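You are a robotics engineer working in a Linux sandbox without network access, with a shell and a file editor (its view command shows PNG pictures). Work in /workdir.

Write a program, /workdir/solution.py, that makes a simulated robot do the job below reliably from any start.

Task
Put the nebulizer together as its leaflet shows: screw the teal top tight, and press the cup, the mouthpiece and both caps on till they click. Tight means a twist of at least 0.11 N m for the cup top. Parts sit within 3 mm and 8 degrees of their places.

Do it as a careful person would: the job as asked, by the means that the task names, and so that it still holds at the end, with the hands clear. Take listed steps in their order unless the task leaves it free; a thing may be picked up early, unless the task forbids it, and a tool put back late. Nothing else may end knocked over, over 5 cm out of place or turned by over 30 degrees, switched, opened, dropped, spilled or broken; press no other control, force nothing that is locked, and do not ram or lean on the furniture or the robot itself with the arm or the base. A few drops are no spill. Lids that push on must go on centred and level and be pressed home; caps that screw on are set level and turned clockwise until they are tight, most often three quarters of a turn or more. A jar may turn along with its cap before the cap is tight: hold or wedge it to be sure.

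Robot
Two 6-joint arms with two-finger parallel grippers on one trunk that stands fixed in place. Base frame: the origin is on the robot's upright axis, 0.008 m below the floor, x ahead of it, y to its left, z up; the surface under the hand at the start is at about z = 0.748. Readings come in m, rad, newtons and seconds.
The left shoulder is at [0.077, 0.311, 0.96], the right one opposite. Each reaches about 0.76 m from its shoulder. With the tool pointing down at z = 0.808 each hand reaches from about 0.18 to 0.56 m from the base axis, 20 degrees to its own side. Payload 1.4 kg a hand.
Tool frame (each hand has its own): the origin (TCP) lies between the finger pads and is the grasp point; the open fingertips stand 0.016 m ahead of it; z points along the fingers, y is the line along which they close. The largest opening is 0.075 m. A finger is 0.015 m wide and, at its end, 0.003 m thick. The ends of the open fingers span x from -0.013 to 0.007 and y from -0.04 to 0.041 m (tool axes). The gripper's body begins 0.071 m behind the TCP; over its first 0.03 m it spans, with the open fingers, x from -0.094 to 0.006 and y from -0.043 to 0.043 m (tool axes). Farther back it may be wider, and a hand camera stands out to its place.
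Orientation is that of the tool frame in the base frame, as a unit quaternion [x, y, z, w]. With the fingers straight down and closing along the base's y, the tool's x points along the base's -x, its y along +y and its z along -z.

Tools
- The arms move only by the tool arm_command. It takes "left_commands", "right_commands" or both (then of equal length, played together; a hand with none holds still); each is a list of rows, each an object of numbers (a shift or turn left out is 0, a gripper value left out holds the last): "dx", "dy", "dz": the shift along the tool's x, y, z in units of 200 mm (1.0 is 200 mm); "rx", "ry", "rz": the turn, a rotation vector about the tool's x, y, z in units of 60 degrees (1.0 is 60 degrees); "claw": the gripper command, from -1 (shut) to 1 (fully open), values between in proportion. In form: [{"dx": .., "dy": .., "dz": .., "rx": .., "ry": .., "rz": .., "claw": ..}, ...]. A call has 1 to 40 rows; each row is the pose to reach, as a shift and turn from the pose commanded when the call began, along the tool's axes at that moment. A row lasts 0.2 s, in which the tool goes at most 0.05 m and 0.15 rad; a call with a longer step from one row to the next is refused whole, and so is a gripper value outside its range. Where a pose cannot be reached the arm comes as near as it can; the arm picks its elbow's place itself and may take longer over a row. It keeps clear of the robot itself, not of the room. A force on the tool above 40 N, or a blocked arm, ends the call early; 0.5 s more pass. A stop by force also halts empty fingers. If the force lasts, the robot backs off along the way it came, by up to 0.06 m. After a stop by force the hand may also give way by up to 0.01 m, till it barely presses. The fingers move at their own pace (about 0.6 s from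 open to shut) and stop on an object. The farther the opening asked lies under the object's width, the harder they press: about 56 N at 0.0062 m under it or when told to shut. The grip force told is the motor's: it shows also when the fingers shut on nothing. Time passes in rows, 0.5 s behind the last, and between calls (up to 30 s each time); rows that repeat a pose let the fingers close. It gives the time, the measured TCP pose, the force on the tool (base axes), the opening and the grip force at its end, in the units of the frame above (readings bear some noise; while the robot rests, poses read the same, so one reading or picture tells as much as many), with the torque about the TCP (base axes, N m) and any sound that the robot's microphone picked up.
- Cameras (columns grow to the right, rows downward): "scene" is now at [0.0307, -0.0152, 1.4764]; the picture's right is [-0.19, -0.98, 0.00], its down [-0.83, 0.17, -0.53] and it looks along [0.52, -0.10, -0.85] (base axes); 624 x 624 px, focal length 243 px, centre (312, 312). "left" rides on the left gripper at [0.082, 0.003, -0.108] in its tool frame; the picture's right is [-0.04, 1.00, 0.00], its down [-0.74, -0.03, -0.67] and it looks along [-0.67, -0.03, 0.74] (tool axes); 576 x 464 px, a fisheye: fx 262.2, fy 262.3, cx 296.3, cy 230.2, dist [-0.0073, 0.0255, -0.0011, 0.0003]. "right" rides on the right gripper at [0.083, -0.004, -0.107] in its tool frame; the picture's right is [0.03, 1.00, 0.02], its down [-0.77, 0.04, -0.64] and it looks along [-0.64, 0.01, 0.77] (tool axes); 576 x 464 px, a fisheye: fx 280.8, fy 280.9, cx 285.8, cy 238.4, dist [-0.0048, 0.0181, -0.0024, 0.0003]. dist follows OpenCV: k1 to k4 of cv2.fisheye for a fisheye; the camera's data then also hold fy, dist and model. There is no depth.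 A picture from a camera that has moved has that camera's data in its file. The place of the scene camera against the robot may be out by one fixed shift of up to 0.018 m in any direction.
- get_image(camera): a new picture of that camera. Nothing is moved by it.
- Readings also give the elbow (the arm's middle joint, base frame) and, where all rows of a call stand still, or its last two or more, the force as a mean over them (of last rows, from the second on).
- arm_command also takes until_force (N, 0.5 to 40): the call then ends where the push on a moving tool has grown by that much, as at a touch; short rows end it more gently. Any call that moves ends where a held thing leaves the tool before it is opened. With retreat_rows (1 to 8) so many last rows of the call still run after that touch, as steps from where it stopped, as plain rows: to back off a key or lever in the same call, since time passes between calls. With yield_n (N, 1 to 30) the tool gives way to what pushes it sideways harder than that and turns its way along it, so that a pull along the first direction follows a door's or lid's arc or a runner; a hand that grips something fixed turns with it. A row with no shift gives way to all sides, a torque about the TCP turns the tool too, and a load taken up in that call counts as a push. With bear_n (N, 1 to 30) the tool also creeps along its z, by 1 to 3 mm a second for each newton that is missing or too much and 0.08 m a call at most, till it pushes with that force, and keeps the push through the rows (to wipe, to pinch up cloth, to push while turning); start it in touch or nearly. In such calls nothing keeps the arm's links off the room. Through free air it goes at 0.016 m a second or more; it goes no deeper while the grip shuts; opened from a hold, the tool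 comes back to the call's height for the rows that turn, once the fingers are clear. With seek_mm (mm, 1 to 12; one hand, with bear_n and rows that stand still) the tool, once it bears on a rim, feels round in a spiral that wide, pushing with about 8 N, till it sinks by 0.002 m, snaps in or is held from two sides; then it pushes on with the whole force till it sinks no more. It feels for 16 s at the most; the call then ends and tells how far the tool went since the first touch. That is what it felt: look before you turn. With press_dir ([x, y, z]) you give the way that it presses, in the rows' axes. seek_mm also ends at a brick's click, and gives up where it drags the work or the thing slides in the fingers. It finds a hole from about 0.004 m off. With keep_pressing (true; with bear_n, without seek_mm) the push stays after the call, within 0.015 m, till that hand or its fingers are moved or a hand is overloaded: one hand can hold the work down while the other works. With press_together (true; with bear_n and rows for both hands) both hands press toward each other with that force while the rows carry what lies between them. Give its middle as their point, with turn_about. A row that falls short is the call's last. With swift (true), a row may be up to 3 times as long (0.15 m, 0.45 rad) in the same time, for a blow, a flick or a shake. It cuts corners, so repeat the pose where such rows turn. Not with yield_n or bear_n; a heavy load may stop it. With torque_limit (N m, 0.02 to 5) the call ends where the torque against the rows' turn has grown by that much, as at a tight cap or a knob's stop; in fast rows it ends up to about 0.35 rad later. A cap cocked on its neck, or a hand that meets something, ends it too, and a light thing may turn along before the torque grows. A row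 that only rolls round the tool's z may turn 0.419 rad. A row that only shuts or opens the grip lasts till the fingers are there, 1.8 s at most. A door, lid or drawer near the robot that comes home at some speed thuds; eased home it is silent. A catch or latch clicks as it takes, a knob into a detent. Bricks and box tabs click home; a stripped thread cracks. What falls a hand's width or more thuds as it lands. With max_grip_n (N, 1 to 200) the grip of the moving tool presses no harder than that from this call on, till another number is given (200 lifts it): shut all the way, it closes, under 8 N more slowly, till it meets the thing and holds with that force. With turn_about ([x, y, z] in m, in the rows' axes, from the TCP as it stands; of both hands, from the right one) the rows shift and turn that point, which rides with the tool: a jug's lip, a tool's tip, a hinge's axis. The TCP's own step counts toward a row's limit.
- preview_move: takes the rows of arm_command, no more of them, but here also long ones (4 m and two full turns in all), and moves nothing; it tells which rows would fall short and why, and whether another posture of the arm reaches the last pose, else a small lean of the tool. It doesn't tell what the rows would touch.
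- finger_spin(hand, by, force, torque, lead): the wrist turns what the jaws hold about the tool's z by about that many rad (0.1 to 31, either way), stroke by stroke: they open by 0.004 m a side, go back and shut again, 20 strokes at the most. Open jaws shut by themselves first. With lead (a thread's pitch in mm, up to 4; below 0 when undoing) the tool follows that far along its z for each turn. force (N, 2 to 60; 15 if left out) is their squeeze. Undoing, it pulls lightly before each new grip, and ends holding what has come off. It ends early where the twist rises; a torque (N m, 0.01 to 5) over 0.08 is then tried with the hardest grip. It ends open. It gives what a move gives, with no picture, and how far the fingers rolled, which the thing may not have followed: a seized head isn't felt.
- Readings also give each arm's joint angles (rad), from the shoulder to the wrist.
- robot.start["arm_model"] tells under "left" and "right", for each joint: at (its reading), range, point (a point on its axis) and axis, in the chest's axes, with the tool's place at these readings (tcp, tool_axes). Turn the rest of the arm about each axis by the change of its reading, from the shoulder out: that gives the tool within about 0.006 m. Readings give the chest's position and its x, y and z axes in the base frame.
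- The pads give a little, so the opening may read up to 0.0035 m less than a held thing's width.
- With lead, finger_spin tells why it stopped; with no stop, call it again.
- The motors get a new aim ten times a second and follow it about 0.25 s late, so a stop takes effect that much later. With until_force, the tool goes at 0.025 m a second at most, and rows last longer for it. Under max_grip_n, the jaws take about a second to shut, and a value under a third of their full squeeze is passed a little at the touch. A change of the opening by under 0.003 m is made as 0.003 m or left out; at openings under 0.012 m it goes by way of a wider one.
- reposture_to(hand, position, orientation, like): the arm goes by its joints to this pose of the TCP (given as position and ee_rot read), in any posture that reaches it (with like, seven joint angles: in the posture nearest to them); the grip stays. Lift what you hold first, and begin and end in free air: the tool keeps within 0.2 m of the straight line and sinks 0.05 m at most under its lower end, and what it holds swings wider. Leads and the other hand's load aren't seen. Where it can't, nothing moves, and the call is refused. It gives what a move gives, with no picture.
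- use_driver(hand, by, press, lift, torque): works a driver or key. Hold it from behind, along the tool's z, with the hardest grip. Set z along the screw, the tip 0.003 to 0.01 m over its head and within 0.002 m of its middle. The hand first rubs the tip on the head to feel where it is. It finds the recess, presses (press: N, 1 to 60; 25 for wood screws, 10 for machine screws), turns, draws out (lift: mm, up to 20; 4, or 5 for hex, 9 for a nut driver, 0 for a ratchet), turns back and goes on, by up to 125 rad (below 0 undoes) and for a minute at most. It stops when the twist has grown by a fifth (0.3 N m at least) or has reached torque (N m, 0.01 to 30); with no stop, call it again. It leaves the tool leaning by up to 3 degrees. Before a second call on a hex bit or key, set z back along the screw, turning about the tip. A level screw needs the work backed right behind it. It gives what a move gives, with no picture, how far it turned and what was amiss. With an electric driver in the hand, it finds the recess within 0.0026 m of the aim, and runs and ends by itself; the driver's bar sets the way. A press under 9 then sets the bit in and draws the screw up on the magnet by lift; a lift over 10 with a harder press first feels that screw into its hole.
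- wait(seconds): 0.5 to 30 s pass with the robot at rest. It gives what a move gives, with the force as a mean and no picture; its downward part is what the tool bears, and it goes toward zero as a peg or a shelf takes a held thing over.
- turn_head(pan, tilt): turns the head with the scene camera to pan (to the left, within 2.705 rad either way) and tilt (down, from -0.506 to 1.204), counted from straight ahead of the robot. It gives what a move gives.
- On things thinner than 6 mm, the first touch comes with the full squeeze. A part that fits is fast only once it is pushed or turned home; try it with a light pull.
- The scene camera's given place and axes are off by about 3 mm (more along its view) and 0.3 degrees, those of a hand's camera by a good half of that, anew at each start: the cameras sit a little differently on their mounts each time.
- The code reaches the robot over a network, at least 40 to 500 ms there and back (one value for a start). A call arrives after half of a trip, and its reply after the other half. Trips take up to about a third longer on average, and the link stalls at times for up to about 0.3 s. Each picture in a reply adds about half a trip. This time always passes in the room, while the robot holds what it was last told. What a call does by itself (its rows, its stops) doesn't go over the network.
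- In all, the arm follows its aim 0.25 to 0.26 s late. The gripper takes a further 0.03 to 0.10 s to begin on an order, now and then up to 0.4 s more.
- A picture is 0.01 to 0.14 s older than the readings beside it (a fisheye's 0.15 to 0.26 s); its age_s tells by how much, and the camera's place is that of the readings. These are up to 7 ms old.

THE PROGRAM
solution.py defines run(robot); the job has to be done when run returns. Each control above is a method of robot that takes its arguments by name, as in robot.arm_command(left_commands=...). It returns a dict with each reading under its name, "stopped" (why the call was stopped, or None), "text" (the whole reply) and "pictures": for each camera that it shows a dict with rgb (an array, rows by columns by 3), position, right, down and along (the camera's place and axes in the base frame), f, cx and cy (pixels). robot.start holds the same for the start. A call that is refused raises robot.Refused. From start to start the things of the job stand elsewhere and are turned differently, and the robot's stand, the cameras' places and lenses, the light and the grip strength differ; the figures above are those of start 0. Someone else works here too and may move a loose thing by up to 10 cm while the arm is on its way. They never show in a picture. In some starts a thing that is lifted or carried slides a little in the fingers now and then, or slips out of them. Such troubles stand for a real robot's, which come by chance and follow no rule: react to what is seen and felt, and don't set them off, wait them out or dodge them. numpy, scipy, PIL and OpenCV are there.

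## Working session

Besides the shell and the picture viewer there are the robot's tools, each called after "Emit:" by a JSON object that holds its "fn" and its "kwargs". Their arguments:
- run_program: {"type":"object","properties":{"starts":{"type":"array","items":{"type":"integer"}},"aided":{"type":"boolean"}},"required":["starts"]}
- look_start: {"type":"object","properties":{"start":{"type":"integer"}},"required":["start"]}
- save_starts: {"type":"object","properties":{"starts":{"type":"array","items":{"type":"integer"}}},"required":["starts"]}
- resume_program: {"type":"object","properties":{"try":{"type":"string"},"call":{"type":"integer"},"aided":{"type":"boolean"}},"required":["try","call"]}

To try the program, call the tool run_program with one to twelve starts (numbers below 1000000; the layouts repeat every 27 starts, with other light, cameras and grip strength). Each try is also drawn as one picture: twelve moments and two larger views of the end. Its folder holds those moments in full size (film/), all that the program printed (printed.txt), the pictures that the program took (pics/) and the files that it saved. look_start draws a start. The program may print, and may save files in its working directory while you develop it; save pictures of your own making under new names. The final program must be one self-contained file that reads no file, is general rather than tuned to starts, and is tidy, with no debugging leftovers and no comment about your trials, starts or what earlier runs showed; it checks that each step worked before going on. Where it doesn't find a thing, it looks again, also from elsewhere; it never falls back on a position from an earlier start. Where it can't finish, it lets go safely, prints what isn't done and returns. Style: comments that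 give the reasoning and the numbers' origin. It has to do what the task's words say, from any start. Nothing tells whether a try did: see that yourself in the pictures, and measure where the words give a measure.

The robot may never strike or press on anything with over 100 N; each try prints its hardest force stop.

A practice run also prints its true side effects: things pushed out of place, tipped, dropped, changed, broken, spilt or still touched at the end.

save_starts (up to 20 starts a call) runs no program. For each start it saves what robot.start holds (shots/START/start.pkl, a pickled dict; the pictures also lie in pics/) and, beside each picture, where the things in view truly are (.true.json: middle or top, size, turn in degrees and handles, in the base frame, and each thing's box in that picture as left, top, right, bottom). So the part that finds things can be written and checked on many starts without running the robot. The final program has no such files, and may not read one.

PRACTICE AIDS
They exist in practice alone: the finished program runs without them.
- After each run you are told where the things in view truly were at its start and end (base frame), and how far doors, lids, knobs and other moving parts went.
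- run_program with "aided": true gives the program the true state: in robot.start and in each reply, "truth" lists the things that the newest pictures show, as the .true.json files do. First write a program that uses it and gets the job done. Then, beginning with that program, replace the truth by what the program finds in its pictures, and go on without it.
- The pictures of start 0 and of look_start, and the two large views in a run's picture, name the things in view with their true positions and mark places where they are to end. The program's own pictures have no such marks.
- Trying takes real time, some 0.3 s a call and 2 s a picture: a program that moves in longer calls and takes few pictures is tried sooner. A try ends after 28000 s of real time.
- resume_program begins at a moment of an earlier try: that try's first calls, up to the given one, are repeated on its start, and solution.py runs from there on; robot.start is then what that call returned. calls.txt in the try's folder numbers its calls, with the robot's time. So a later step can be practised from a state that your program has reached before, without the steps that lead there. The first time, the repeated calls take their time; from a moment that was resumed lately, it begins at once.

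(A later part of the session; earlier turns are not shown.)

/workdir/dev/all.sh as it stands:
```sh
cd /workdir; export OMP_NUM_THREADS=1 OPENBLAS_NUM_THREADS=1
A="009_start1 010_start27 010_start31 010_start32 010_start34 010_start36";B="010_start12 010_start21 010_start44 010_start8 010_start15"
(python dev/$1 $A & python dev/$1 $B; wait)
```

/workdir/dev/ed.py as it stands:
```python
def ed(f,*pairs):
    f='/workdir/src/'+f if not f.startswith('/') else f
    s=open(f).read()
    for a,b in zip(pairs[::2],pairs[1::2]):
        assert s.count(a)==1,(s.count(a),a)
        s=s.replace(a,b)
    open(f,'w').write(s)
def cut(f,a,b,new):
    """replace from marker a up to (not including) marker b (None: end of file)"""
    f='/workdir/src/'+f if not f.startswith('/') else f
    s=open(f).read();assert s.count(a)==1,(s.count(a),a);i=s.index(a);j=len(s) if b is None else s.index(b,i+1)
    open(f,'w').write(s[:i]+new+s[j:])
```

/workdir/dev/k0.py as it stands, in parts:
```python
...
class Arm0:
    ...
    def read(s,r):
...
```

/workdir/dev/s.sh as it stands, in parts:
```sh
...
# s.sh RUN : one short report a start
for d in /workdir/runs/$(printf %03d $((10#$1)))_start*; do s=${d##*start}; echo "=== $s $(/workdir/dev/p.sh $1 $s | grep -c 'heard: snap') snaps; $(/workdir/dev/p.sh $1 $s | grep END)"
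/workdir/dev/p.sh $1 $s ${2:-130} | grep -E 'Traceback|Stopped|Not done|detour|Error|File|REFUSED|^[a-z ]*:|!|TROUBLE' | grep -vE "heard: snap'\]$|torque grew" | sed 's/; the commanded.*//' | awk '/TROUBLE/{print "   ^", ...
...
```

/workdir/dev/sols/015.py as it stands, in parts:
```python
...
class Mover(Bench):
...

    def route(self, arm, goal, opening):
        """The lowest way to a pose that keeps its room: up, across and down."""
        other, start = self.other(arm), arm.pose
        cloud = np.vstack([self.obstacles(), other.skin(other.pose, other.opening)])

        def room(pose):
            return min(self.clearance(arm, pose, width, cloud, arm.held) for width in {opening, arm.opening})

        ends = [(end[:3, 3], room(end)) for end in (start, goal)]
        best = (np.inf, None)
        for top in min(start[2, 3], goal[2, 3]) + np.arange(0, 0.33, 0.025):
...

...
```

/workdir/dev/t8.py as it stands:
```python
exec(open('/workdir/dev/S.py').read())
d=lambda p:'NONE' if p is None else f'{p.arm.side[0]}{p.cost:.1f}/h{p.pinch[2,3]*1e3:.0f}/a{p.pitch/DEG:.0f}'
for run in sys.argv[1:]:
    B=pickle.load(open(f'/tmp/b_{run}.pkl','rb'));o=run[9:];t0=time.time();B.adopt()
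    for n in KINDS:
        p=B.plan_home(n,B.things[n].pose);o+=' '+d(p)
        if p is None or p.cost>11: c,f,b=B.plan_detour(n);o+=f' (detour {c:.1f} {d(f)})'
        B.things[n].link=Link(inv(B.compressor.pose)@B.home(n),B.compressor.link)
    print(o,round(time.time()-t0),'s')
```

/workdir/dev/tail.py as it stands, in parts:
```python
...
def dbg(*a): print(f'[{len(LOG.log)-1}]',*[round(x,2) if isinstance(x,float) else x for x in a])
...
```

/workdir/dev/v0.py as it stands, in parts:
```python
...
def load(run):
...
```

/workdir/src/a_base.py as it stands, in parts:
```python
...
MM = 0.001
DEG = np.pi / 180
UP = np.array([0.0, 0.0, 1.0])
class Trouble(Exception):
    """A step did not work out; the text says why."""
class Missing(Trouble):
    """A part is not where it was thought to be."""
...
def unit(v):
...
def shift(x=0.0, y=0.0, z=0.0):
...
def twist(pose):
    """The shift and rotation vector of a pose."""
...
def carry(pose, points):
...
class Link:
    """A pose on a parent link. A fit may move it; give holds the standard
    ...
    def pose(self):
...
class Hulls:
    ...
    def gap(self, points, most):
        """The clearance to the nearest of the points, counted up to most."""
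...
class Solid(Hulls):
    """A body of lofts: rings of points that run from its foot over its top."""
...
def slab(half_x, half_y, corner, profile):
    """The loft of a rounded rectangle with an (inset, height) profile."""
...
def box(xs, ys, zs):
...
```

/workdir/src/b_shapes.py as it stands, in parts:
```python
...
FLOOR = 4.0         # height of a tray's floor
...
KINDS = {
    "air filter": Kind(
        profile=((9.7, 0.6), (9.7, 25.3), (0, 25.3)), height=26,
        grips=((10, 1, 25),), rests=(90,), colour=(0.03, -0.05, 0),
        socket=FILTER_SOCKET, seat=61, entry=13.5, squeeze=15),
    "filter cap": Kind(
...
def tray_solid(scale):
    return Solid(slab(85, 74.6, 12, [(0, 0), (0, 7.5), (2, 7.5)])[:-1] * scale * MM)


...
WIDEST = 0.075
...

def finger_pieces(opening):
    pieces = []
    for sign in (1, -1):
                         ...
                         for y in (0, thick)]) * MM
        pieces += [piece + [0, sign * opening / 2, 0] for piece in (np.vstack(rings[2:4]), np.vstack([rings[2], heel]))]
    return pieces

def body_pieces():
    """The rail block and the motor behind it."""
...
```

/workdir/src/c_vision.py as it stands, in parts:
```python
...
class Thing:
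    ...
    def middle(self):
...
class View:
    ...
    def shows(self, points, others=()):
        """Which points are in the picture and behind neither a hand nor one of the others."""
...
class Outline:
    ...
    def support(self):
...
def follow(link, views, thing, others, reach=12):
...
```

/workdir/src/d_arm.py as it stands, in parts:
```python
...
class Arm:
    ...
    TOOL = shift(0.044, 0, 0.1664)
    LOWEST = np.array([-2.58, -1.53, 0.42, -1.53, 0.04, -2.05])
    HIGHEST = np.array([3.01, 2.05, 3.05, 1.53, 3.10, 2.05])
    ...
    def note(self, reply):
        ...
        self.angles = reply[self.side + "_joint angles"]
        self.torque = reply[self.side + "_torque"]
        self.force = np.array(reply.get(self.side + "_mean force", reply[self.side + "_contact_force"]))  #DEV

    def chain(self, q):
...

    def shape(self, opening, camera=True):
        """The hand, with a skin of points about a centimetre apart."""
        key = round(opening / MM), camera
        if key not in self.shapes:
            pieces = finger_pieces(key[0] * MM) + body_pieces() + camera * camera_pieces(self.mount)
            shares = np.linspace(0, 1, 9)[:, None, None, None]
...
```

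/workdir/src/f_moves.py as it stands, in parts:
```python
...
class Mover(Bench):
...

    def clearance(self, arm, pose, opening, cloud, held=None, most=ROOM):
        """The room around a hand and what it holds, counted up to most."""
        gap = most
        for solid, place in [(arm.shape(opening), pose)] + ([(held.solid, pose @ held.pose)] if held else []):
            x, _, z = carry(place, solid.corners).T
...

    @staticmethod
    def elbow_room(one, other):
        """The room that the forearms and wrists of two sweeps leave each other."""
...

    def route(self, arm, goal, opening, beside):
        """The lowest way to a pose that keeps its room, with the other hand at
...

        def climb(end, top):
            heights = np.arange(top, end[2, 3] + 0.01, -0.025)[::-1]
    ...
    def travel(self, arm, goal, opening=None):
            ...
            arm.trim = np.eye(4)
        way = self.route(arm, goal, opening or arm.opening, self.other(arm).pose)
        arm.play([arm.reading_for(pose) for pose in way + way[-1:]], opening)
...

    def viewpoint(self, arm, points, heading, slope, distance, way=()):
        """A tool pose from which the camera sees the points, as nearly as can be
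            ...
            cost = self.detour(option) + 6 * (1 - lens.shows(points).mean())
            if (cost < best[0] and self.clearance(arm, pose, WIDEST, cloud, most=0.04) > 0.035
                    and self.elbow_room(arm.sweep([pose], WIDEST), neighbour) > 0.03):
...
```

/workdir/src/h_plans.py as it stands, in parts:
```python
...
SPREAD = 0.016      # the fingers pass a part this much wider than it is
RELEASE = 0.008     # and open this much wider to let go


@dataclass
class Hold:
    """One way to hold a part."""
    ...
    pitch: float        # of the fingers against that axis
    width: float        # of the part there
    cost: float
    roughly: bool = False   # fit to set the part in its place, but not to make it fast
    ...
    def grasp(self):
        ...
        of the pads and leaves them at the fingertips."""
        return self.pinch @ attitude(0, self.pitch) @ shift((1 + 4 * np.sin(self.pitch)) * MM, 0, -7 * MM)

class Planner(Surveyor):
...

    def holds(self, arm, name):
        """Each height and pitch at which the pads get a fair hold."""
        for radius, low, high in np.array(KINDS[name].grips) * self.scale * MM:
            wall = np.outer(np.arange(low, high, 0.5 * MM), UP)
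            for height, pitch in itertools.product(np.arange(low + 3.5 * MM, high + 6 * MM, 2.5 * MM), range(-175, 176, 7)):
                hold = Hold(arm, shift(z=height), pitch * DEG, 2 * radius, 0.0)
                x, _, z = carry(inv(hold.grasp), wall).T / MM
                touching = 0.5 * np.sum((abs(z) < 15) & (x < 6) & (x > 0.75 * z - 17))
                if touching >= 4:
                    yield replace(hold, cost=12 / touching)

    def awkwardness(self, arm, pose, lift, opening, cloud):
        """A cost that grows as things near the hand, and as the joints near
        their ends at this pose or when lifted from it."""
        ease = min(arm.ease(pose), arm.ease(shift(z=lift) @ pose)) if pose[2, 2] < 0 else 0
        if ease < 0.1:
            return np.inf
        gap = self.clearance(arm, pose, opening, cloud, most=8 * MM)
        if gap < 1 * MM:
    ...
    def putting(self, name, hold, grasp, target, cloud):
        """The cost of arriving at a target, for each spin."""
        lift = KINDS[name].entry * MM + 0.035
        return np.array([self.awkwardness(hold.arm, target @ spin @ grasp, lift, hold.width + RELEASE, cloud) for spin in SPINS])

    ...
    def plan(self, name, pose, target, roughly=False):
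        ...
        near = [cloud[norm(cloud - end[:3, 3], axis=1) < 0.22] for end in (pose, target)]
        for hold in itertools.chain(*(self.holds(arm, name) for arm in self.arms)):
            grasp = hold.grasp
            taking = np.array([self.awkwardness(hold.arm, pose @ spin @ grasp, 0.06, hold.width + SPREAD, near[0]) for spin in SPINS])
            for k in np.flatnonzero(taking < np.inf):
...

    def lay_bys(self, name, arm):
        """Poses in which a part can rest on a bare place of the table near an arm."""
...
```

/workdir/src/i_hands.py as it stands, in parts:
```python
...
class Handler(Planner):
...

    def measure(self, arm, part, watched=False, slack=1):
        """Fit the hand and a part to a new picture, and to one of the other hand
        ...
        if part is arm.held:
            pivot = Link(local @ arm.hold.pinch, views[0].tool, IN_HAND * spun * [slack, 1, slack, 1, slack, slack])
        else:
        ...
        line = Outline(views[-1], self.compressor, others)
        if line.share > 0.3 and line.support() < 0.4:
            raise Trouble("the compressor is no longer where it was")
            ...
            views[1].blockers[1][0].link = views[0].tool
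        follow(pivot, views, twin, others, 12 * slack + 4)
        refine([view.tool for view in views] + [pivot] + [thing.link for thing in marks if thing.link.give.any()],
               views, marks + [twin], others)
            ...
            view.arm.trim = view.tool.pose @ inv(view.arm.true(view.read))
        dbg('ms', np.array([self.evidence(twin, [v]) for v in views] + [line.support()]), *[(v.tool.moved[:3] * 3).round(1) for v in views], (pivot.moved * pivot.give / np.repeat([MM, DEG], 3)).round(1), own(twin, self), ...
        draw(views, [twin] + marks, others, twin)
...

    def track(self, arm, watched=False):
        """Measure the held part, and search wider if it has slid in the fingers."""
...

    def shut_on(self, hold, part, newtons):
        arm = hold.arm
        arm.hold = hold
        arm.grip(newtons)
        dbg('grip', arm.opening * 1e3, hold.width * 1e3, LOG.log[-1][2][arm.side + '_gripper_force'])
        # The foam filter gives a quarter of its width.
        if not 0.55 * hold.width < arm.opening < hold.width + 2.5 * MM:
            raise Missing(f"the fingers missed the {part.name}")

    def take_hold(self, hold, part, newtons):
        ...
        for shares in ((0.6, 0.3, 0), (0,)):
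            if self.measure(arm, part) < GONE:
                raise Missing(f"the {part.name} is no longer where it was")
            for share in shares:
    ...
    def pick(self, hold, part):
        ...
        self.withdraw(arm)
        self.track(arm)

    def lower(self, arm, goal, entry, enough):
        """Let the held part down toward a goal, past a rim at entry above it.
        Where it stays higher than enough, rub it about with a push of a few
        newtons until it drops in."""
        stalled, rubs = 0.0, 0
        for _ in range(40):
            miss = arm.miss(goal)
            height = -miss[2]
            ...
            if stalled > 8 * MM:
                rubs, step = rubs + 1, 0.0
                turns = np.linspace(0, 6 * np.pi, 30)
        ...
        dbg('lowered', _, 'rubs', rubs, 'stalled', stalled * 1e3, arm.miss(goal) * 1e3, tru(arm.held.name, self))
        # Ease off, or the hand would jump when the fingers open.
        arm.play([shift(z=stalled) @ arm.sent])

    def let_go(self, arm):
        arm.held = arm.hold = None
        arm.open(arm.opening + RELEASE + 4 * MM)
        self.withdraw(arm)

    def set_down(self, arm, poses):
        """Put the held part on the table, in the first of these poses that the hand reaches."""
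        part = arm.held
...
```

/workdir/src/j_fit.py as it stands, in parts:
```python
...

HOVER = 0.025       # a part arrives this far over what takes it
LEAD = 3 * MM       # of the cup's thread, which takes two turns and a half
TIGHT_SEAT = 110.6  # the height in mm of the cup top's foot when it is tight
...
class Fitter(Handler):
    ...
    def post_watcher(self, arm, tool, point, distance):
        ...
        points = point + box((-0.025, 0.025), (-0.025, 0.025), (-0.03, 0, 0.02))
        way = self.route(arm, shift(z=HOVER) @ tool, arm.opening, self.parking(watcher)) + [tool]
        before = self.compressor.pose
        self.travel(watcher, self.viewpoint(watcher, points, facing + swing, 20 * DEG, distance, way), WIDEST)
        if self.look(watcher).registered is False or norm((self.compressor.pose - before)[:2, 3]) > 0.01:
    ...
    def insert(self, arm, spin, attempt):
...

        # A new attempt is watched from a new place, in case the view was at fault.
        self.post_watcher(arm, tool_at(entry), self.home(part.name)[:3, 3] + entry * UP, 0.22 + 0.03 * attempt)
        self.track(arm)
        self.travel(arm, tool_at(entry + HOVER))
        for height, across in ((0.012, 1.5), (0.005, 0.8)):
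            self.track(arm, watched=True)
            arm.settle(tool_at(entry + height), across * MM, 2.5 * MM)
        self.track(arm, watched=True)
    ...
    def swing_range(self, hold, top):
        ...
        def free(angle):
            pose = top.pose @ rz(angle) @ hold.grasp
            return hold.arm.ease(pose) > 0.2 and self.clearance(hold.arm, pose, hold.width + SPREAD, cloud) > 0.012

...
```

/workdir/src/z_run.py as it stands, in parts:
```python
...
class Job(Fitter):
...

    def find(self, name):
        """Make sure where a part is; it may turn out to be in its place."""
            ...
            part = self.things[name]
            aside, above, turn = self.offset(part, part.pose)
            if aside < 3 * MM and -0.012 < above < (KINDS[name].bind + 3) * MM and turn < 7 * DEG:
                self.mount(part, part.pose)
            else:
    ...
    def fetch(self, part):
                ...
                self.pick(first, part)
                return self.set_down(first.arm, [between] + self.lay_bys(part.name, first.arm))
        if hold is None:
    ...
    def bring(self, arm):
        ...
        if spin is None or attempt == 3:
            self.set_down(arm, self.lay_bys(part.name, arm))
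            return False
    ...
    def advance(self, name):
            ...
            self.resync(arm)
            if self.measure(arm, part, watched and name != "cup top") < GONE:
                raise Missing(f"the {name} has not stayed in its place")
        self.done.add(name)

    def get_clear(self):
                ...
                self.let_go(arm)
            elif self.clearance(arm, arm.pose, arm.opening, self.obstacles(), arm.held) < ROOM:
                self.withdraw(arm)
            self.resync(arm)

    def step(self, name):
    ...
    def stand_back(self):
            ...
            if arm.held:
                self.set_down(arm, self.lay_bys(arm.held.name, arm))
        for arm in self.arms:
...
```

```bash
cd /workdir; cp -r src /tmp/src_018; cat > /tmp/e1.py <<'EOF'
import sys;sys.path.insert(0,'/workdir/dev')
from ed import *
ed('b_shapes.py','''def finger_pieces(opening):
    pieces = []''','''def finger_pieces(openings):
    """The room that the fingers take at these openings and between them."""
    pieces = []''',
'''        pieces += [piece + [0, sign * opening / 2, 0] for piece in (np.vstack(rings[2:4]), np.vstack([rings[2], heel]))]
''','''        pieces += [np.vstack([piece + [0, sign * opening / 2, 0] for opening in openings])
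                   for piece in (np.vstack(rings[2:4]), np.vstack([rings[2], heel]))]
''')
ed('d_arm.py','''        self.torque = reply[self.side + "_torque"]
        self.force = np.array(reply.get(self.side + "_mean force", reply[self.side + "_contact_force"]))  #DEV
''','''        self.force = np.array(reply[self.side + "_contact_force"])
        self.torque = reply[self.side + "_torque"]  #DEV
''',
'''    def shape(self, opening, camera=True):
        """The hand, with a skin of points about a centimetre apart."""
        key = round(opening / MM), camera
        if key not in self.shapes:
            pieces = finger_pieces(key[0] * MM) + body_pieces()''','''    def shape(self, *openings, camera=True):
        """The hand at these openings, with a skin of points about a centimetre apart."""
        key = frozenset(round(opening, 3) for opening in openings), camera
        if key not in self.shapes:
            pieces = finger_pieces(key[0]) + body_pieces()''')
ed('f_moves.py','''    def clearance(self, arm, pose, opening, cloud, held=None, most=ROOM):''','''    @staticmethod
    def clearance(hand, pose, cloud, held=None, most=ROOM):''',
'[(arm.shape(opening), pose)] + (','[(hand, pose)] + (')
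cut('f_moves.py','    def route(self','        def climb(','''    def route(self, arm, goal, opening):
        """The lowest way to a pose that keeps its room: up, across and down."""
        other, start, hand = self.other(arm), arm.pose, arm.shape(opening, arm.opening)
        neighbour = other.sweep([other.pose], other.opening)
        cloud = np.vstack([self.obstacles(), neighbour[0]])

        def room(pose):
            return min(self.elbow_room(arm.sweep([pose], opening), neighbour), self.clearance(hand, pose, cloud, arm.held))

''')
cut('f_moves.py','        way = self.route(arm, goal, opening or','    def viewpoint(','''        way = [arm.reading_for(pose) for pose in self.route(arm, goal, opening or arm.opening)]
        # The fingers move from half way on, where nothing can be between them.
        half = len(way) // 2 if opening and abs(opening - arm.opening) > 3 * MM else 0
        arm.play(way[:half])
        arm.play(way[half:] + way[-1:], opening)

    def is_clear(self, arm):
        """Whether a hand has nothing close about it or between its fingers."""
        return self.clearance(arm.shape(0, arm.opening), arm.pose, self.obstacles(), arm.held) > 0.012

    def withdraw(self, arm):
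        """Draw a hand out from among things: upward, backward or between, whichever has most room."""
        cloud, here = self.obstacles(), arm.pose

        def room(way):
            poses = [shift(*length * MM * way) @ here for length in (8, 15, 25, 37, 50)]
            gaps = [self.clearance(arm.shape(arm.opening), pose, cloud, arm.held) for pose in poses]
            return min(gaps) + 0.1 * np.mean(gaps) - (arm.ease(poses[-1]) < 0.05)

        way = max((unit(up * UP - (1 - up) * here[:3, 2]) for up in ((1,) if arm.held else (1, 0.5, 0))), key=room)
        # The joints come unstuck one by one, which sends the hand up to 10 mm
        # astray. So it goes in growing steps, and each one takes that back.
        for step in np.array([4, 5, 6, 8, 10, 12, 15, 20, 20, 20]) * MM:
            miss = arm.miss(here)
            gone = -miss @ way
            if (gone > 0.025 and self.is_clear(arm)) or arm.ease(shift(*step * way) @ arm.pose) < 0:
                return
            astray = 0.7 * (miss + gone * way)
            arm.play([shift(*step * way + astray * UP) @ arm.sidestep(astray[:2])], pace=0.25)

''')
ed('f_moves.py','self.clearance(arm, pose, WIDEST, cloud, most=0.04)','self.clearance(arm.shape(WIDEST), pose, cloud, most=0.04)')
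ed('h_plans.py','def awkwardness(self, arm, pose, lift, opening, cloud):','def awkwardness(self, hold, pose, lift, wider, cloud):',
'''        ease = min(arm.ease(pose), arm.ease(shift(z=lift)''','''        arm = hold.arm
        ease = min(arm.ease(pose), arm.ease(shift(z=lift)''',
'self.clearance(arm, pose, opening, cloud, most=8 * MM)','self.clearance(arm.shape(hold.width, hold.width + wider), pose, cloud, most=8 * MM)',
'''        lift = KINDS[name].entry * MM + 0.035
        return np.array([self.awkwardness(hold.arm, target @ spin @ grasp, lift, hold.width + RELEASE, cloud) for spin in SPINS])''',
'''        lift = KINDS[name].entry * MM + HOVER
        return np.array([self.awkwardness(hold, target @ spin @ grasp, lift, RELEASE, cloud) for spin in SPINS])''',
'self.awkwardness(hold.arm, pose @ spin @ grasp, 0.06, hold.width + SPREAD, near[0])','self.awkwardness(hold, pose @ spin @ grasp, 0.06, SPREAD, near[0])',
'''RELEASE = 0.008     # and open this much wider to let go
''','''RELEASE = 0.008     # and open this much wider to let go
# A part arrives this far over what takes it. That is higher than all else on
# the compressor, so it does no harm if the compressor has been moved meanwhile.
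HOVER = 0.035
''')
cut('h_plans.py','    def lay_bys(',None,'''    def lay_bys(self, name, arm, shaky=False):
        """Poses in which a part can rest on a bare place of the table near an arm.
        The tall parts stand shakily, so that is only a last resort for them."""
        cloud, kind = self.obstacles(name)[:, :2], KINDS[name]
        spot = max(itertools.product(np.arange(0.33, 0.5, 0.02), np.arange(-0.4, 0.4, 0.02)),
                   key=lambda at: min(norm(cloud - at, axis=1).min(), 0.11) - 0.1 * abs(at[1] + 0.1 * arm.mirror))
        tilts = (0,) + kind.rests if kind.height < 50 else kind.rests + (0,) * shaky
        return [shift(*spot) @ rest for tilt in tilts if tilt != 180 for rest in self.rests(name, [tilt], TABLE)[::4]]

    def plan_detour(self, name):
        """(cost, hold, pose) to put a part down so that it can be taken home from there."""
        part, ways = self.things[name], []
        nearer = self.arms[int(part.middle[1] < 0)]
        for arm in (nearer, self.other(nearer)):
            for between in self.lay_bys(name, arm):
                first = self.plan(name, part.pose, between)
                second = first and self.plan_home(name, between)
                if second:
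                    ways.append((max(first.cost, second.cost) + 0.3 * min(first.cost, second.cost), first, between))
            if ways:
                break
        return min(ways, key=lambda way: way[0], default=(np.inf, None, None))
''')
ed('i_hands.py','watched=False, slack=1):','watched=False):',
'IN_HAND * spun * [slack, 1, slack, 1, slack, slack])','IN_HAND * spun)',
'if line.share > 0.3 and line.support() < 0.4:','if line.share > (0.3 if at_home else 0.6) and line.support() < 0.4:',
'''        follow(pivot, views, twin, others, 12 * slack + 4)
''','''        follow(pivot, views, twin, others, 16)
        if part is arm.held and min(self.evidence(twin, [view]) for view in views) < FOUND:
            self.follow_slide(twin, views, others)
''','[line.support()])','[line.share, line.support()])')
cut('i_hands.py','    def track(self','    def shut_on(','''    def follow_slide(self, twin, views, others):
        """Search three times as wide for a part that may have slid in the fingers.
        So wide a search finds something anyhow: it counts only if it is clearly better."""
        pivot = twin.link.parent
        give, near, evidence = pivot.give, pivot.local, self.evidence(twin, views)
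        pivot.give = give * [3, 1, 3, 1, 3, 3]
        follow(pivot, views, twin, others, 40)
        pivot.settle()
        pivot.give = give
        dbg('slide', evidence, self.evidence(twin, views), twist(inv(near) @ pivot.local) / np.repeat([MM, DEG], 3))
        if self.evidence(twin, views) < evidence + 0.04:
            pivot.prior = near

    def track(self, arm):
        """Measure the held part with both cameras."""
        if self.measure(arm, arm.held, watched=True) < GONE:
            raise Trouble(f"the {arm.held.name} is not to be made out in the fingers")

''')
ed('i_hands.py','''        arm.grip(newtons)
''','''        try:
            arm.grip(newtons)
        except Stopped:
            # The robot may take a part that yields to the first finger for a lost one.
            arm.grip(newtons)
''','''        self.withdraw(arm)
        self.track(arm)
''','''        self.withdraw(arm)
''','''                self.measure(arm, part)
                # Aim''','''                # Aim''')
cut('i_hands.py','        for _ in range(40):\n            miss','                rubs, step =','''        for _ in range(50):
            miss = arm.miss(goal)
            height = -miss[2]
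            # Friction alone can hold the arm through 15 mm of command, but then next to no force shows.
            stuck = stalled > max(6, 20 - 3 * arm.force[2]) * MM
            if height < 1.5 * MM or (stuck and (height < enough or rubs == 3)):
                break
            if stuck:
''')
cut('i_hands.py','        # Ease off, or the hand','        arm.open(arm.opening + RELEASE','''
    def let_go(self, arm):
        arm.held = arm.hold = None
        # Take off about half of the push, or the hand would jump as the fingers open.
        if arm.force[2] > 3:
            arm.play([shift(z=min(arm.force[2], 10) * MM) @ arm.sent], pace=0.05)
''')
ed('j_fit.py','HOVER = 0.025       # a part arrives this far over what takes it\n','',
'''        way = self.route(arm, shift(z=HOVER) @ tool, arm.opening, self.parking(watcher)) + [tool]
''','','distance, way), WIDEST)','distance, [tool]), WIDEST)',
'''        # A new attempt is watched''','''        self.travel(arm, tool_at(entry + HOVER))
        # A new attempt is watched''','''        self.track(arm)
        self.travel(arm, tool_at(entry + HOVER))
        for height, across in ((0.012, 1.5), (0.005, 0.8)):
            self.track(arm, watched=True)
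''','''        for height, across in ((0.012, 1.5), (0.005, 0.8)):
            self.track(arm)
''','''        self.track(arm, watched=True)
''','''        self.track(arm)
''','self.clearance(hold.arm, pose, hold.width + SPREAD, cloud)','self.clearance(hold.arm.shape(hold.width + SPREAD), pose, cloud)')
ed('z_run.py','elif self.clearance(arm, arm.pose, arm.opening, self.obstacles(), arm.held) < ROOM:','elif not self.is_clear(arm):',
'[between] + self.lay_bys(part.name, first.arm))','[between] + self.lay_bys(part.name, first.arm, shaky=True))',
'self.set_down(arm, self.lay_bys(part.name, arm))','self.set_down(arm, self.lay_bys(part.name, arm, shaky=True))',
'self.lay_bys(arm.held.name, arm))','self.lay_bys(arm.held.name, arm, shaky=True))')
EOF
python /tmp/e1.py; grep -n 'clearance(\|set_down(' src/*.py | cut -c1-170; ls /tmp/b_*.pkl | wc -l; cat dev/S.py
```

```text
src/f_moves.py:16:    def clearance(hand, pose, cloud, held=None, most=ROOM):
src/f_moves.py:38:            return min(self.elbow_room(arm.sweep([pose], opening), neighbour), self.clearance(hand, pose, cloud, arm.held))
src/f_moves.py:72:        return self.clearance(arm.shape(0, arm.opening), arm.pose, self.obstacles(), arm.held) > 0.012
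src/f_moves.py:80:            gaps = [self.clearance(arm.shape(arm.opening), pose, cloud, arm.held) for pose in poses]
src/f_moves.py:119:            if (cost < best[0] and self.clearance(arm.shape(WIDEST), pose, cloud, most=0.04) > 0.035
src/h_plans.py:50:        gap = self.clearance(arm.shape(hold.width, hold.width + wider), pose, cloud, most=8 * MM)
src/i_hands.py:138:    def set_down(self, arm, poses):
src/j_fit.py:81:            return hold.arm.ease(pose) > 0.2 and self.clearance(hold.arm.shape(hold.width + SPREAD), pose, cloud) > 0.012
src/z_run.py:47:                return self.set_down(first.arm, [between] + self.lay_bys(part.name, first.arm, shaky=True))
src/z_run.py:60:            self.set_down(arm, self.lay_bys(part.name, arm, shaky=True))
src/z_run.py:171:                self.set_down(arm, self.lay_bys(arm.held.name, arm, shaky=True))
11
# loads the source parts into one namespace, plus drawing helpers
import glob as _g, pickle, time, sys, json
for _f in sorted(_g.glob('/workdir/src/[a-y]_*.py')): exec(compile(open(_f).read(),_f,'exec'))
np.set_printoptions(precision=2,suppress=True,linewidth=220)
def show(ims,cols,out='/tmp/a.png'):
    h=max(i.shape[0] for i in ims);w=max(i.shape[1] for i in ims);o=np.zeros((h*((len(ims)+cols-1)//cols),w*cols,3),np.uint8)
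    for k,i in enumerate(ims): o[k//cols*h:k//cols*h+i.shape[0],k%cols*w:k%cols*w+i.shape[1]]=i
    cv2.imwrite(out,o[...,::-1])
def readpose(r,h): return frame(Rotation.from_quat(r[h+'_ee_rot']).as_matrix(),r[h+'_position'])
def loadv(run):
    log=pickle.load(open(f'/workdir/runs/{run}/log.pkl','rb'));V=[];last=log[0]
    for r in log[1:]:
        if 'left_position' in r: last=r
        for n,p in r['pictures'].items():
            c=View(p);c.name=n;c.r=last;c.truth={t['name']:t for t in r.get('truth',[])};V.append(c)
    T={}
    for r in log[::-1]: T.update({t['name']:t for t in r.get('truth',[])})
    return V,T
def zoom(v,pix,c,half,k,cols=None,text=None):
    c=np.array(c,float);n=int(2*half*k);sg=-1 if v.dist is not None else 1
    M=np.array([[sg*k,0,n/2-sg*k*c[0]],[0,sg*k,n/2-sg*k*c[1]]]);im=cv2.warpAffine(v.rgb,M,(n,n),flags=cv2.INTER_CUBIC)
    for j,P in enumerate(pix):
        for x,y in P@M[:,:2].T+M[:,2]:
            if 0<x<n-1 and 0<y<n-1: im[int(y):int(y)+2,int(x):int(x)+2]=[(255,0,0),(255,255,0),(255,0,255),(0,255,0),(0,255,255)][j%5]
    if text: cv2.putText(im,text,(3,14),0,.45,(0,0,0),3);cv2.putText(im,text,(3,14),0,.45,(255,255,0),1)
    return im
def zoomon(v,lines,n=400,text=None,on=None):
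    P=np.vstack([l.pixels for l in lines]) if on is None else on;c=(P.min(0)+P.max(0))/2;half=np.ptp(P,axis=0).max()/2*1.15+6
    return cv2.resize(zoom(v,[l.pixels for l in lines],c,half,n/2/half,text=text),(n,n))
def shapefit(build,p,p0,sig,items,reach):
    """one Gauss-Newton step on shape parameters; items have views, things, links, key"""
    n=len(p);H=np.diag(1/sig**2);G=-(p-p0)/sig**2;cache={}
    for it in items:
        k=it['key']
        if k not in cache:
            b=build(p,k);D=[build(p+1e-4*e,k) for e in np.eye(n)]
            cache[k]=b,{m:np.array([(d[m].points-b[m].points)/1e-4 if d[m].points.shape==b[m].points.shape else 0*b[m].points for d in D]) for m in b}
        b,D=cache[k]
        for t in it['things']:
            if t.name in b: t.solid=b[t.name]
        oth=it.get('others',it['things'])
        refine(it['links'],it['views'],it['things'],oth,(reach,))
        m=6*len(it['links']);A=np.zeros((m+n,m+n));g=np.zeros(m+n);A[:m,:m]=np.eye(m);g[:m]=-np.concatenate([l.moved for l in it['links']])
        for l in outlines(it['views'],it['things'],oth):
            o,s=l.nearest(reach);Js=np.einsum('pij,ij->ip',D[l.thing.name][:,l.index],l.slope@l.thing.pose[:3,:3]) if l.thing.name in D else np.zeros((len(o),n))
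            J=np.c_[l.jacobian(it['links']),Js];W=J.T*(l.weight*s);A+=W@J;g+=W@o
        K=A[m:,:m]@inv(A[:m,:m]);H=H+A[m:,m:]-K@A[:m,m:];G=G+g[m:]-K@g[:m];it['K']=K
    d=np.linalg.solve(H,G)
    for it in items:
        for l,x in zip(it['links'],(it['K'].T@d).reshape(-1,6)): l.moved=l.moved-x
    return p+d,np.sqrt(np.diag(inv(H)))
class Fake:
    """feeds logged pictures in order; readings are set by survey()"""
    class Refused(Exception): pass
    def __init__(s,run):
        s.log=pickle.load(open(f'/workdir/runs/{run}/log.pkl','rb'));s.start=s.log[0][2];s.i=0;s.truth={t['name']:t for t in s.start.get('truth',[])}
    def advance(s,B):
        while True:
            s.i+=1
            n,k,r=s.log[s.i]
            if n=='get_image': s.truth.update({t['name']:t for t in r.get('truth',[])});return k['camera']
            for a in B.arms:
                if a.side+'_commands' in k or k.get('hand')==a.side: a.note(r)
    def get_image(s,camera): return s.log[s.i][2]
def survey(run):
    R=Fake(run);B=Mover(R);R.advance(B);B.spot_compressor();out={}
    for a in B.arms:
        R.advance(B);B.check_mount(a);C=[]
        for k in range(4): R.advance(B);C.append(B.look(a))
        R.advance(B);V=[B.look(a)];c=B.state[-4:-2]+[-.04,-.24*a.mirror];t=B.find_tray(a.side+' tray',V,c)
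        for k in range(3): R.advance(B);V.append(B.look(a))
        out[a.side]=(C,V,t,dict(R.truth))
    return B,out
def tpose(t): return shift(*t['centre'][:2],t['foot_top_z'][0])@rz(t['yaw']*DEG)
def plot(series,title,k,h=170,w=1800):
    im=np.full((h,w,3),255,np.uint8);n=len(series[0]);mid=(np.max(series[0])+np.min(series[0]))/2;dx=(w-20)/n
    for i in range(0,n,10): cv2.line(im,(int(10+i*dx),0),(int(10+i*dx),h),(225,225,225),1)
    for y,col in zip(series,((255,0,0),(0,0,255),(0,160,0),(200,0,200))):
        P=np.c_[np.arange(n)*dx+10,h/2-(y-mid)*k].astype(np.int32);cv2.polylines(im,[P],False,col,1,cv2.LINE_AA)
        for p in P: cv2.circle(im,tuple(map(int,p)),2,col,-1)
    cv2.putText(im,title+' (height %.1f)'%(h/k),(3,14),0,.5,(0,0,0),1);im[-1]=0;return im
```

```bash
cd /workdir; cat > /tmp/e2.py <<'EOF'
import sys;sys.path.insert(0,'/workdir/dev')
from ed import *
ed('z_run.py','''            if self.measure(arm, part, watched and name != "cup top") < GONE:
                raise Missing(f"the {name} has not stayed in its place")
''','''            seen = self.measure(arm, part, watched and name != "cup top") > GONE
            if not (seen and (name in self.fast or self.in_place(part))):
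                raise Missing(f"the {name} has not stayed in its place")
''','''            aside, above, turn = self.offset(part, part.pose)
            if aside < 3 * MM and -0.012 < above < (KINDS[name].bind + 3) * MM and turn < 7 * DEG:
''','''            if self.in_place(part):
''','''    def find(self, name):''','''    def in_place(self, part):
        """Whether a part sits a little inside of the task's 3 mm and 8 degrees,
        but for the way that it has to be pressed or screwed down."""
        aside, above, turn = self.offset(part, part.pose)
        return aside < 2.5 * MM and -0.012 < above < (KINDS[part.name].bind + 2.5) * MM and turn < 7 * DEG

    def find(self, name):''')
EOF
python /tmp/e2.py; bash dev/all.sh t8.py | sort; sed -i 's/LOWEST = np.array(\[-2.58, -1.53, 0.42,/LOWEST = np.array([-2.58, -1.53, 0.53,/' src/d_arm.py; echo; bash dev/all.sh t8.py | sort
```

```text
1 l6.4/h29/a49 l4.9/h19/a42 l4.6/h32/a35 NONE (detour 5.7 r4.1/h47/a98) r5.7/h44/a49 r4.8/h40/a21 r5.8/h42/a28 r5.6/h17/a28 58 s
12 r6.0/h30/a28 l4.2/h20/a35 l4.1/h35/a28 r8.8/h27/a-56 r5.3/h50/a49 r4.3/h44/a21 r7.2/h12/a-56 r4.7/h17/a28 21 s
15 l5.7/h30/a28 l4.2/h20/a28 l3.9/h32/a21 r3.9/h41/a42 l5.1/h46/a42 r5.3/h45/a42 r5.7/h47/a49 r5.6/h20/a49 21 s
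21 l6.6/h27/a35 l4.4/h19/a35 l4.3/h32/a28 r5.7/h29/a-42 l5.6/h44/a42 r4.7/h40/a28 r5.9/h42/a28 r5.6/h14/a28 18 s
27 l6.3/h27/a35 l4.4/h19/a35 l4.2/h29/a21 r5.9/h49/a-63 l5.5/h44/a42 r4.7/h40/a21 r5.2/h39/a28 r5.7/h17/a28 19 s
31 l6.2/h29/a42 l4.2/h19/a28 l4.1/h32/a21 r5.9/h32/a-35 l5.4/h42/a42 r5.2/h43/a42 r5.2/h39/a42 r6.1/h19/a49 20 s
32 l6.2/h29/a42 l4.3/h22/a35 l4.2/h32/a21 r3.4/h37/a28 l5.7/h47/a49 r5.1/h40/a28 NONE (detour inf NONE) r5.7/h17/a35 140 s
34 l5.4/h27/a21 l3.8/h17/a21 l3.9/h29/a14 r3.3/h38/a21 l5.2/h48/a42 r4.8/h41/a28 r7.4/h12/a-56 r5.7/h17/a28 20 s
36 l5.8/h27/a21 l3.7/h17/a21 l3.9/h32/a14 r5.9/h38/a84 l5.3/h48/a42 r5.2/h44/a42 r5.5/h44/a42 r6.0/h19/a49 20 s
44 l5.7/h30/a28 l4.2/h20/a28 l3.8/h32/a21 r3.1/h37/a21 l5.1/h47/a42 r4.6/h43/a21 r4.9/h45/a28 r4.9/h17/a28 24 s
8 r6.0/h30/a42 r4.6/h20/a42 l4.8/h35/a42 r3.2/h38/a21 r5.4/h49/a49 r4.7/h42/a28 r4.9/h40/a28 r5.8/h17/a35 21 s

1 l6.4/h29/a49 l4.9/h19/a49 l4.7/h32/a35 NONE (detour 5.7 r4.1/h47/a98) r5.8/h44/a49 r4.9/h40/a21 r5.8/h42/a28 r5.7/h17/a35 56 s
12 r6.0/h30/a35 l4.3/h20/a42 l4.2/h35/a28 r8.8/h27/a-56 r5.4/h50/a49 r4.4/h44/a21 r7.2/h12/a-56 r4.7/h17/a28 21 s
15 l5.7/h30/a28 l4.2/h20/a28 l3.9/h32/a21 r3.9/h41/a42 l5.2/h46/a42 r5.3/h45/a49 r5.9/h47/a49 r5.7/h20/a49 20 s
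21 l6.7/h27/a35 l4.5/h19/a35 l4.3/h32/a28 r5.7/h29/a-42 l5.7/h46/a49 r4.7/h40/a28 r6.0/h42/a35 r5.6/h17/a35 18 s
27 l6.3/h29/a42 l4.5/h19/a35 l4.3/h32/a28 r5.9/h49/a-63 l5.6/h44/a42 r4.8/h40/a21 r5.2/h39/a28 r5.7/h17/a28 19 s
31 l6.2/h29/a42 l4.3/h22/a35 l4.2/h32/a21 r6.0/h45/a-42 l5.4/h42/a42 r5.2/h43/a42 r5.3/h39/a42 r6.1/h19/a49 19 s
32 l6.2/h29/a42 l4.4/h22/a35 l4.3/h32/a28 r3.4/h37/a28 l5.7/h47/a49 r5.2/h43/a35 NONE (detour inf NONE) r5.8/h17/a35 131 s
34 l5.5/h27/a21 l3.9/h17/a21 l3.9/h29/a14 r3.4/h38/a28 l5.2/h48/a42 r4.9/h41/a28 r7.4/h12/a-56 r5.9/h19/a49 19 s
36 l5.9/h27/a21 l3.8/h17/a21 l3.9/h32/a14 r5.9/h38/a84 l5.3/h48/a42 r5.2/h44/a42 r5.6/h44/a42 r6.0/h19/a49 18 s
44 l5.8/h30/a28 l4.4/h22/a35 l3.8/h32/a21 r3.1/h37/a21 l5.1/h47/a42 r4.7/h46/a28 r5.0/h45/a28 r5.0/h17/a28 23 s
8 r6.0/h30/a42 r4.6/h20/a42 l4.9/h35/a42 r3.3/h38/a28 r5.4/h49/a49 r4.8/h42/a28 r4.9/h42/a35 r5.8/h17/a35 19 s
```

```bash
cd /workdir; cat dev/lp.py; python dev/lp.py 3 1 - 18:59:466,479,505
```

```text
# lp.py cols scale crop run:start:call ... -> /tmp/a.png
import sys,pickle,cv2,numpy as np,os
if os.path.exists('/tmp/a.png'): os.remove('/tmp/a.png')
cols,sc,crop=int(sys.argv[1]),float(sys.argv[2]),sys.argv[3];ims=[];key=None
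for a in sys.argv[4:]:
    r,s,c=a.split(':')
    if key!=(r,s): key=(r,s);log=pickle.load(open('/workdir/runs/%03d_start%s/log.pkl'%(int(r),s),'rb'))
    for c in c.split(','):
        (n,p),=log[int(c)][2]['pictures'].items();im=p['rgb'][...,::-1]
        if crop!='-': l,t,rr,b=map(int,crop.split(','));im=im[t:b,l:rr]
        if n!='scene': im=im[::-1,::-1]
        im=cv2.resize(im,None,fx=sc,fy=sc,interpolation=cv2.INTER_CUBIC);cv2.putText(im,f'{s}:{c} {n}',(3,14),0,.5,(0,255,255),1);ims.append(im)
h=max(i.shape[0] for i in ims);w=max(i.shape[1] for i in ims);out=np.zeros((h*-(-len(ims)//cols),w*cols,3),np.uint8)
for k,i in enumerate(ims): out[k//cols*h:k//cols*h+i.shape[0],k%cols*w:k%cols*w+i.shape[1]]=i
cv2.imwrite('/tmp/a.png',out)
```

View /tmp/a.png

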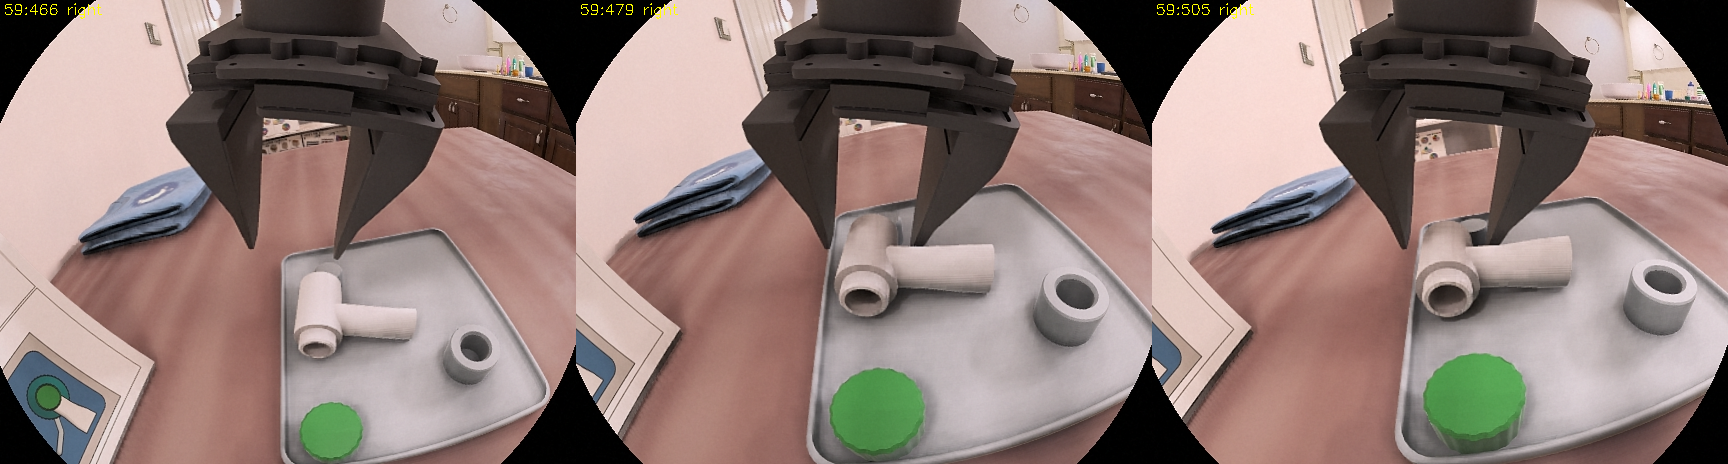

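```bash
cd /workdir; cat > /tmp/t.py <<'EOF'
exec(open('/workdir/dev/S.py').read())
B=pickle.load(open('/tmp/b_010_start32.pkl','rb'));B.adopt()
for n in list(KINDS)[:6]: B.things[n].link=Link(inv(B.compressor.pose)@B.home(n),B.compressor.link)
n='mouthpiece';P=B.things[n].pose;arm=B.arms[1];print(P, B.scale)
for t in B.all_but(n):
    print(t.name, round(B.solids[n].gap(carry(inv(P)@t.pose,t.solid.skin),0.05)*1e3,1),end='; ')
st=B.things['large stands'];print('peg in part',carry(inv(P)@st.pose,np.array([42,36.4,19])*B.scale*MM)*1e3)
rows=[]
for h in B.holds(arm,n):
    for k,s in enumerate(SPINS):
        p=P@s@h.grasp
        if p[2,2]>-0.5 or arm.ease(p)<0.1: continue
        hand=arm.shape(h.width,h.width+SPREAD)
        g=[B.clearance(hand,p,carry(B.things[m].pose,B.things[m].solid.skin),most=.008)*1e3 for m in ('large stands','right tray')]
        skin=B.solids[n].skin;wider=skin[norm(skin[:,:2],axis=1)>h.width/2+.7*MM];sn=arm.shape(h.width).gap(carry(inv(s@h.grasp),wider),.006)*1e3
        rows.append((min(g+[sn]),h.width*1e3,h.pinch[2,3]*1e3,h.pitch/DEG,k*15,*g,sn,h.cost,arm.ease(p)))
rows.sort(reverse=True);print(np.array(rows[:25]))
EOF
python /tmp/t.py
```

```text
[[-0.03  1.   -0.08  0.59]
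 [-0.03  0.08  1.   -0.23]
 [ 1.    0.03  0.02  0.76]
 [ 0.    0.    0.    1.  ]] 0.959645669127342
compressor 50.0; left tray 50.0; right tray 3.3; mist baffle 50.0; air filter 50.0; filter cap 50.0; saline vial 50.0; small stands 50.0; valve cap 30.7; cup top 50.0; medicine cup 50.0; large stands 3.6; peg in part [  2.09  -6.13 -12.87]
[[  1.62  26.87  11.96 -77.   345.     1.81   1.62   2.24   0.83   0.46]
 [  1.57  26.87   9.46 -70.   345.     1.57   1.61   3.3    1.     0.42]
 [  1.55  26.87  11.96 -84.   345.     1.55   2.04   3.17   0.83   0.51]
 [  1.54  26.87   9.46 -63.   345.     1.54   1.54   1.65   0.96   0.37]
 [  1.47  26.87   9.46 -77.   345.     1.47   1.72   4.66   1.     0.47]
 [  1.31  26.87  14.46 -91.   345.     1.57   1.96   1.31   0.71   0.55]
 [  1.22  26.87   6.96 -56.   345.     1.22   1.47   1.82   1.14   0.31]
 [  0.98  26.87  11.96 -70.   345.     1.67   1.67   0.98   0.83   0.42]
 [  0.73  26.87   6.96 -63.   345.     0.73   1.48   3.84   1.2    0.37]
 [  0.7   26.87  14.46 -84.   345.     2.1    2.06   0.7    0.71   0.5 ]
 [  0.51  26.87   6.96  98.   165.     0.51   0.51   2.     0.96   0.53]
 [  0.45  26.87   6.96  91.   165.     0.79   1.54   0.45   0.92   0.57]
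 [  0.42  26.87  11.96 -91.   345.     0.42   1.9    3.81   0.83   0.55]
 [  0.37  26.87   6.96 -70.   345.     0.37   1.55   5.62   1.26   0.43]
 [  0.31  26.87  14.46 -98.   345.     0.31   1.05   1.67   0.71   0.59]
 [  0.31  26.87   9.46 -84.   345.     0.31   1.98   5.65   1.     0.51]
 [  0.31  26.87   6.96 -77.   345.     0.31   1.69   6.     1.26   0.47]
 [  0.17  20.15  51.78 -49.   345.     3.61   3.61   0.17   1.71   0.12]
 [  0.15  26.87   9.46  98.   165.     0.57   0.57   0.15   0.8    0.53]
 [ -0.01  26.87   9.46 -56.   345.     1.53   1.28  -0.01   0.92   0.3 ]
 [ -0.03  26.87  14.46 -77.   345.     1.87   1.87  -0.03   0.75   0.46]
 [ -0.09  26.87   4.46 -49.   345.    -0.09   1.45   1.26   1.33   0.24]
 [ -0.09  26.87   4.46 -56.   345.    -0.09   1.41   3.84   1.5    0.32]
 [ -0.2   26.87  11.96 -63.   345.     1.6    1.56  -0.2    0.8    0.36]
 [ -0.23  20.15  51.78  91.   165.     3.77   3.77  -0.23   1.71   0.65]]
```

```bash
cd /workdir; cat > /tmp/e3.py <<'EOF'
import sys;sys.path.insert(0,'/workdir/dev')
from ed import *
ed('b_shapes.py','''    return Solid(slab(85, 74.6, 12, [(0, 0), (0, 7.5), (2, 7.5)])[:-1] * scale * MM)
''','''    """The rim. The floor has no edges to show: it counts as an obstacle only."""
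    solid = Solid(slab(85, 74.6, 12, [(0, 0), (0, 7.5), (2, 7.5)])[:-1] * scale * MM)
    solid.skin = np.vstack([solid.skin, box(range(-80, 81, 5), range(-70, 71, 5), [FLOOR]) * scale * MM])
    return solid
''')
ed('h_plans.py','''    width: float        # of the part there
''','''    ahead: float        # how far that axis lies ahead of the TCP
    width: float        # of the part there
''','0, -7 * MM)','0, -self.ahead)',
'''    def holds(self, arm, name):
        """Each height and pitch at which the pads get a fair hold."""
''','''    def holds(self, arm, name, lying):
        """Each height and pitch at which the pads get a fair hold. A part that lies
        may have to be taken nearer to the fingertips, which is less safe."""
''','''            for height, pitch in itertools.product(np.arange(low + 3.5 * MM, high + 6 * MM, 2.5 * MM), range(-175, 176, 7)):
                hold = Hold(arm, shift(z=height), pitch * DEG, 2 * radius, 0.0)
''','''            heights = np.arange(low + 3.5 * MM, high + 6 * MM, 2.5 * MM)
            for ahead, height, pitch in itertools.product((7, 10, 12) if lying else (7,), heights, range(-175, 176, 7)):
                hold = Hold(arm, shift(z=height), pitch * DEG, ahead * MM, 2 * radius, 0.0)
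''','cost=12 / touching)','cost=12 / touching + (ahead - 7) ** 2 / 12)',
'''        for hold in itertools.chain(*(self.holds(arm, name) for arm in self.arms)):''',
'''        lying = min(pose[2, 2], target[2, 2]) < 0.8
        for hold in itertools.chain(*(self.holds(arm, name, lying) for arm in self.arms)):''')
ed('/workdir/dev/t8.py',"/a{p.pitch/DEG:.0f}'","/a{p.pitch/DEG:.0f}'+('' if p.ahead<.008 else f'/d{p.ahead*1e3:.0f}')","B.adopt()","B.scale=0;B.adopt()")
EOF
python /tmp/e3.py; bash dev/all.sh t8.py | sort
```

```text
1 l6.4/h29/a49 l5.1/h24/a49 l4.7/h32/a35 r10.4/h42/a84/d12 r5.8/h44/a49 r4.9/h40/a21 r5.6/h42/a28 r6.0/h17/a28 22 s
12 r6.0/h30/a35 l4.3/h20/a42 l4.2/h35/a28 r8.8/h27/a-63 r5.4/h50/a49 r4.4/h44/a21 r7.7/h12/a-56/d10 r5.0/h17/a28 31 s
15 l5.7/h30/a28 l4.2/h20/a28 l3.9/h32/a21 r3.9/h41/a42 l5.2/h46/a42 r5.3/h45/a49 r5.9/h47/a49 r6.0/h20/a49 21 s
21 l6.7/h27/a35 l4.6/h22/a35 l4.3/h32/a28 r5.9/h32/a-42 l5.7/h46/a49 r4.7/h40/a28 r6.0/h42/a35 r5.9/h17/a35 22 s
27 l6.3/h29/a42 l4.6/h22/a35 l4.3/h32/a28 r5.9/h52/a-63 l5.5/h44/a42 r4.8/h40/a21 r5.2/h39/a28 r5.9/h17/a28 22 s
31 l6.2/h29/a42 l4.4/h24/a35 l4.2/h32/a21 r6.1/h42/a-42 l5.4/h42/a42 r5.2/h43/a42 r5.4/h39/a42 r6.8/h19/a49 21 s
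32 l6.2/h29/a42 l4.4/h22/a35 l4.3/h32/a28 r3.4/h37/a28 l5.7/h47/a49 r5.2/h43/a35 r13.0/h9/a-70/d12 (detour 11.1 r7.5/h12/a-84/d12) r6.2/h17/a35 267 s
34 l5.5/h27/a21 l4.0/h17/a21 l3.9/h29/a14 r3.4/h38/a28 l5.2/h48/a42 r4.9/h41/a28 r7.7/h12/a-63/d10 r6.0/h17/a35 27 s
36 l5.9/h27/a21 l3.9/h22/a21 l3.9/h32/a14 r6.8/h45/a84/d10 l5.3/h48/a42 r5.2/h44/a42 r5.6/h44/a42 r6.5/h19/a42 24 s
44 l5.8/h30/a35 l4.4/h25/a35 l3.8/h32/a21 r3.1/h37/a21 l5.1/h47/a42 r4.7/h46/a28 r5.0/h45/a28 r5.2/h17/a28 22 s
8 r6.0/h30/a42 r4.6/h25/a42 l4.9/h35/a42 r3.3/h38/a28 r5.4/h49/a49 r4.8/h42/a28 r4.9/h42/a35 r6.4/h20/a35 19 s
```

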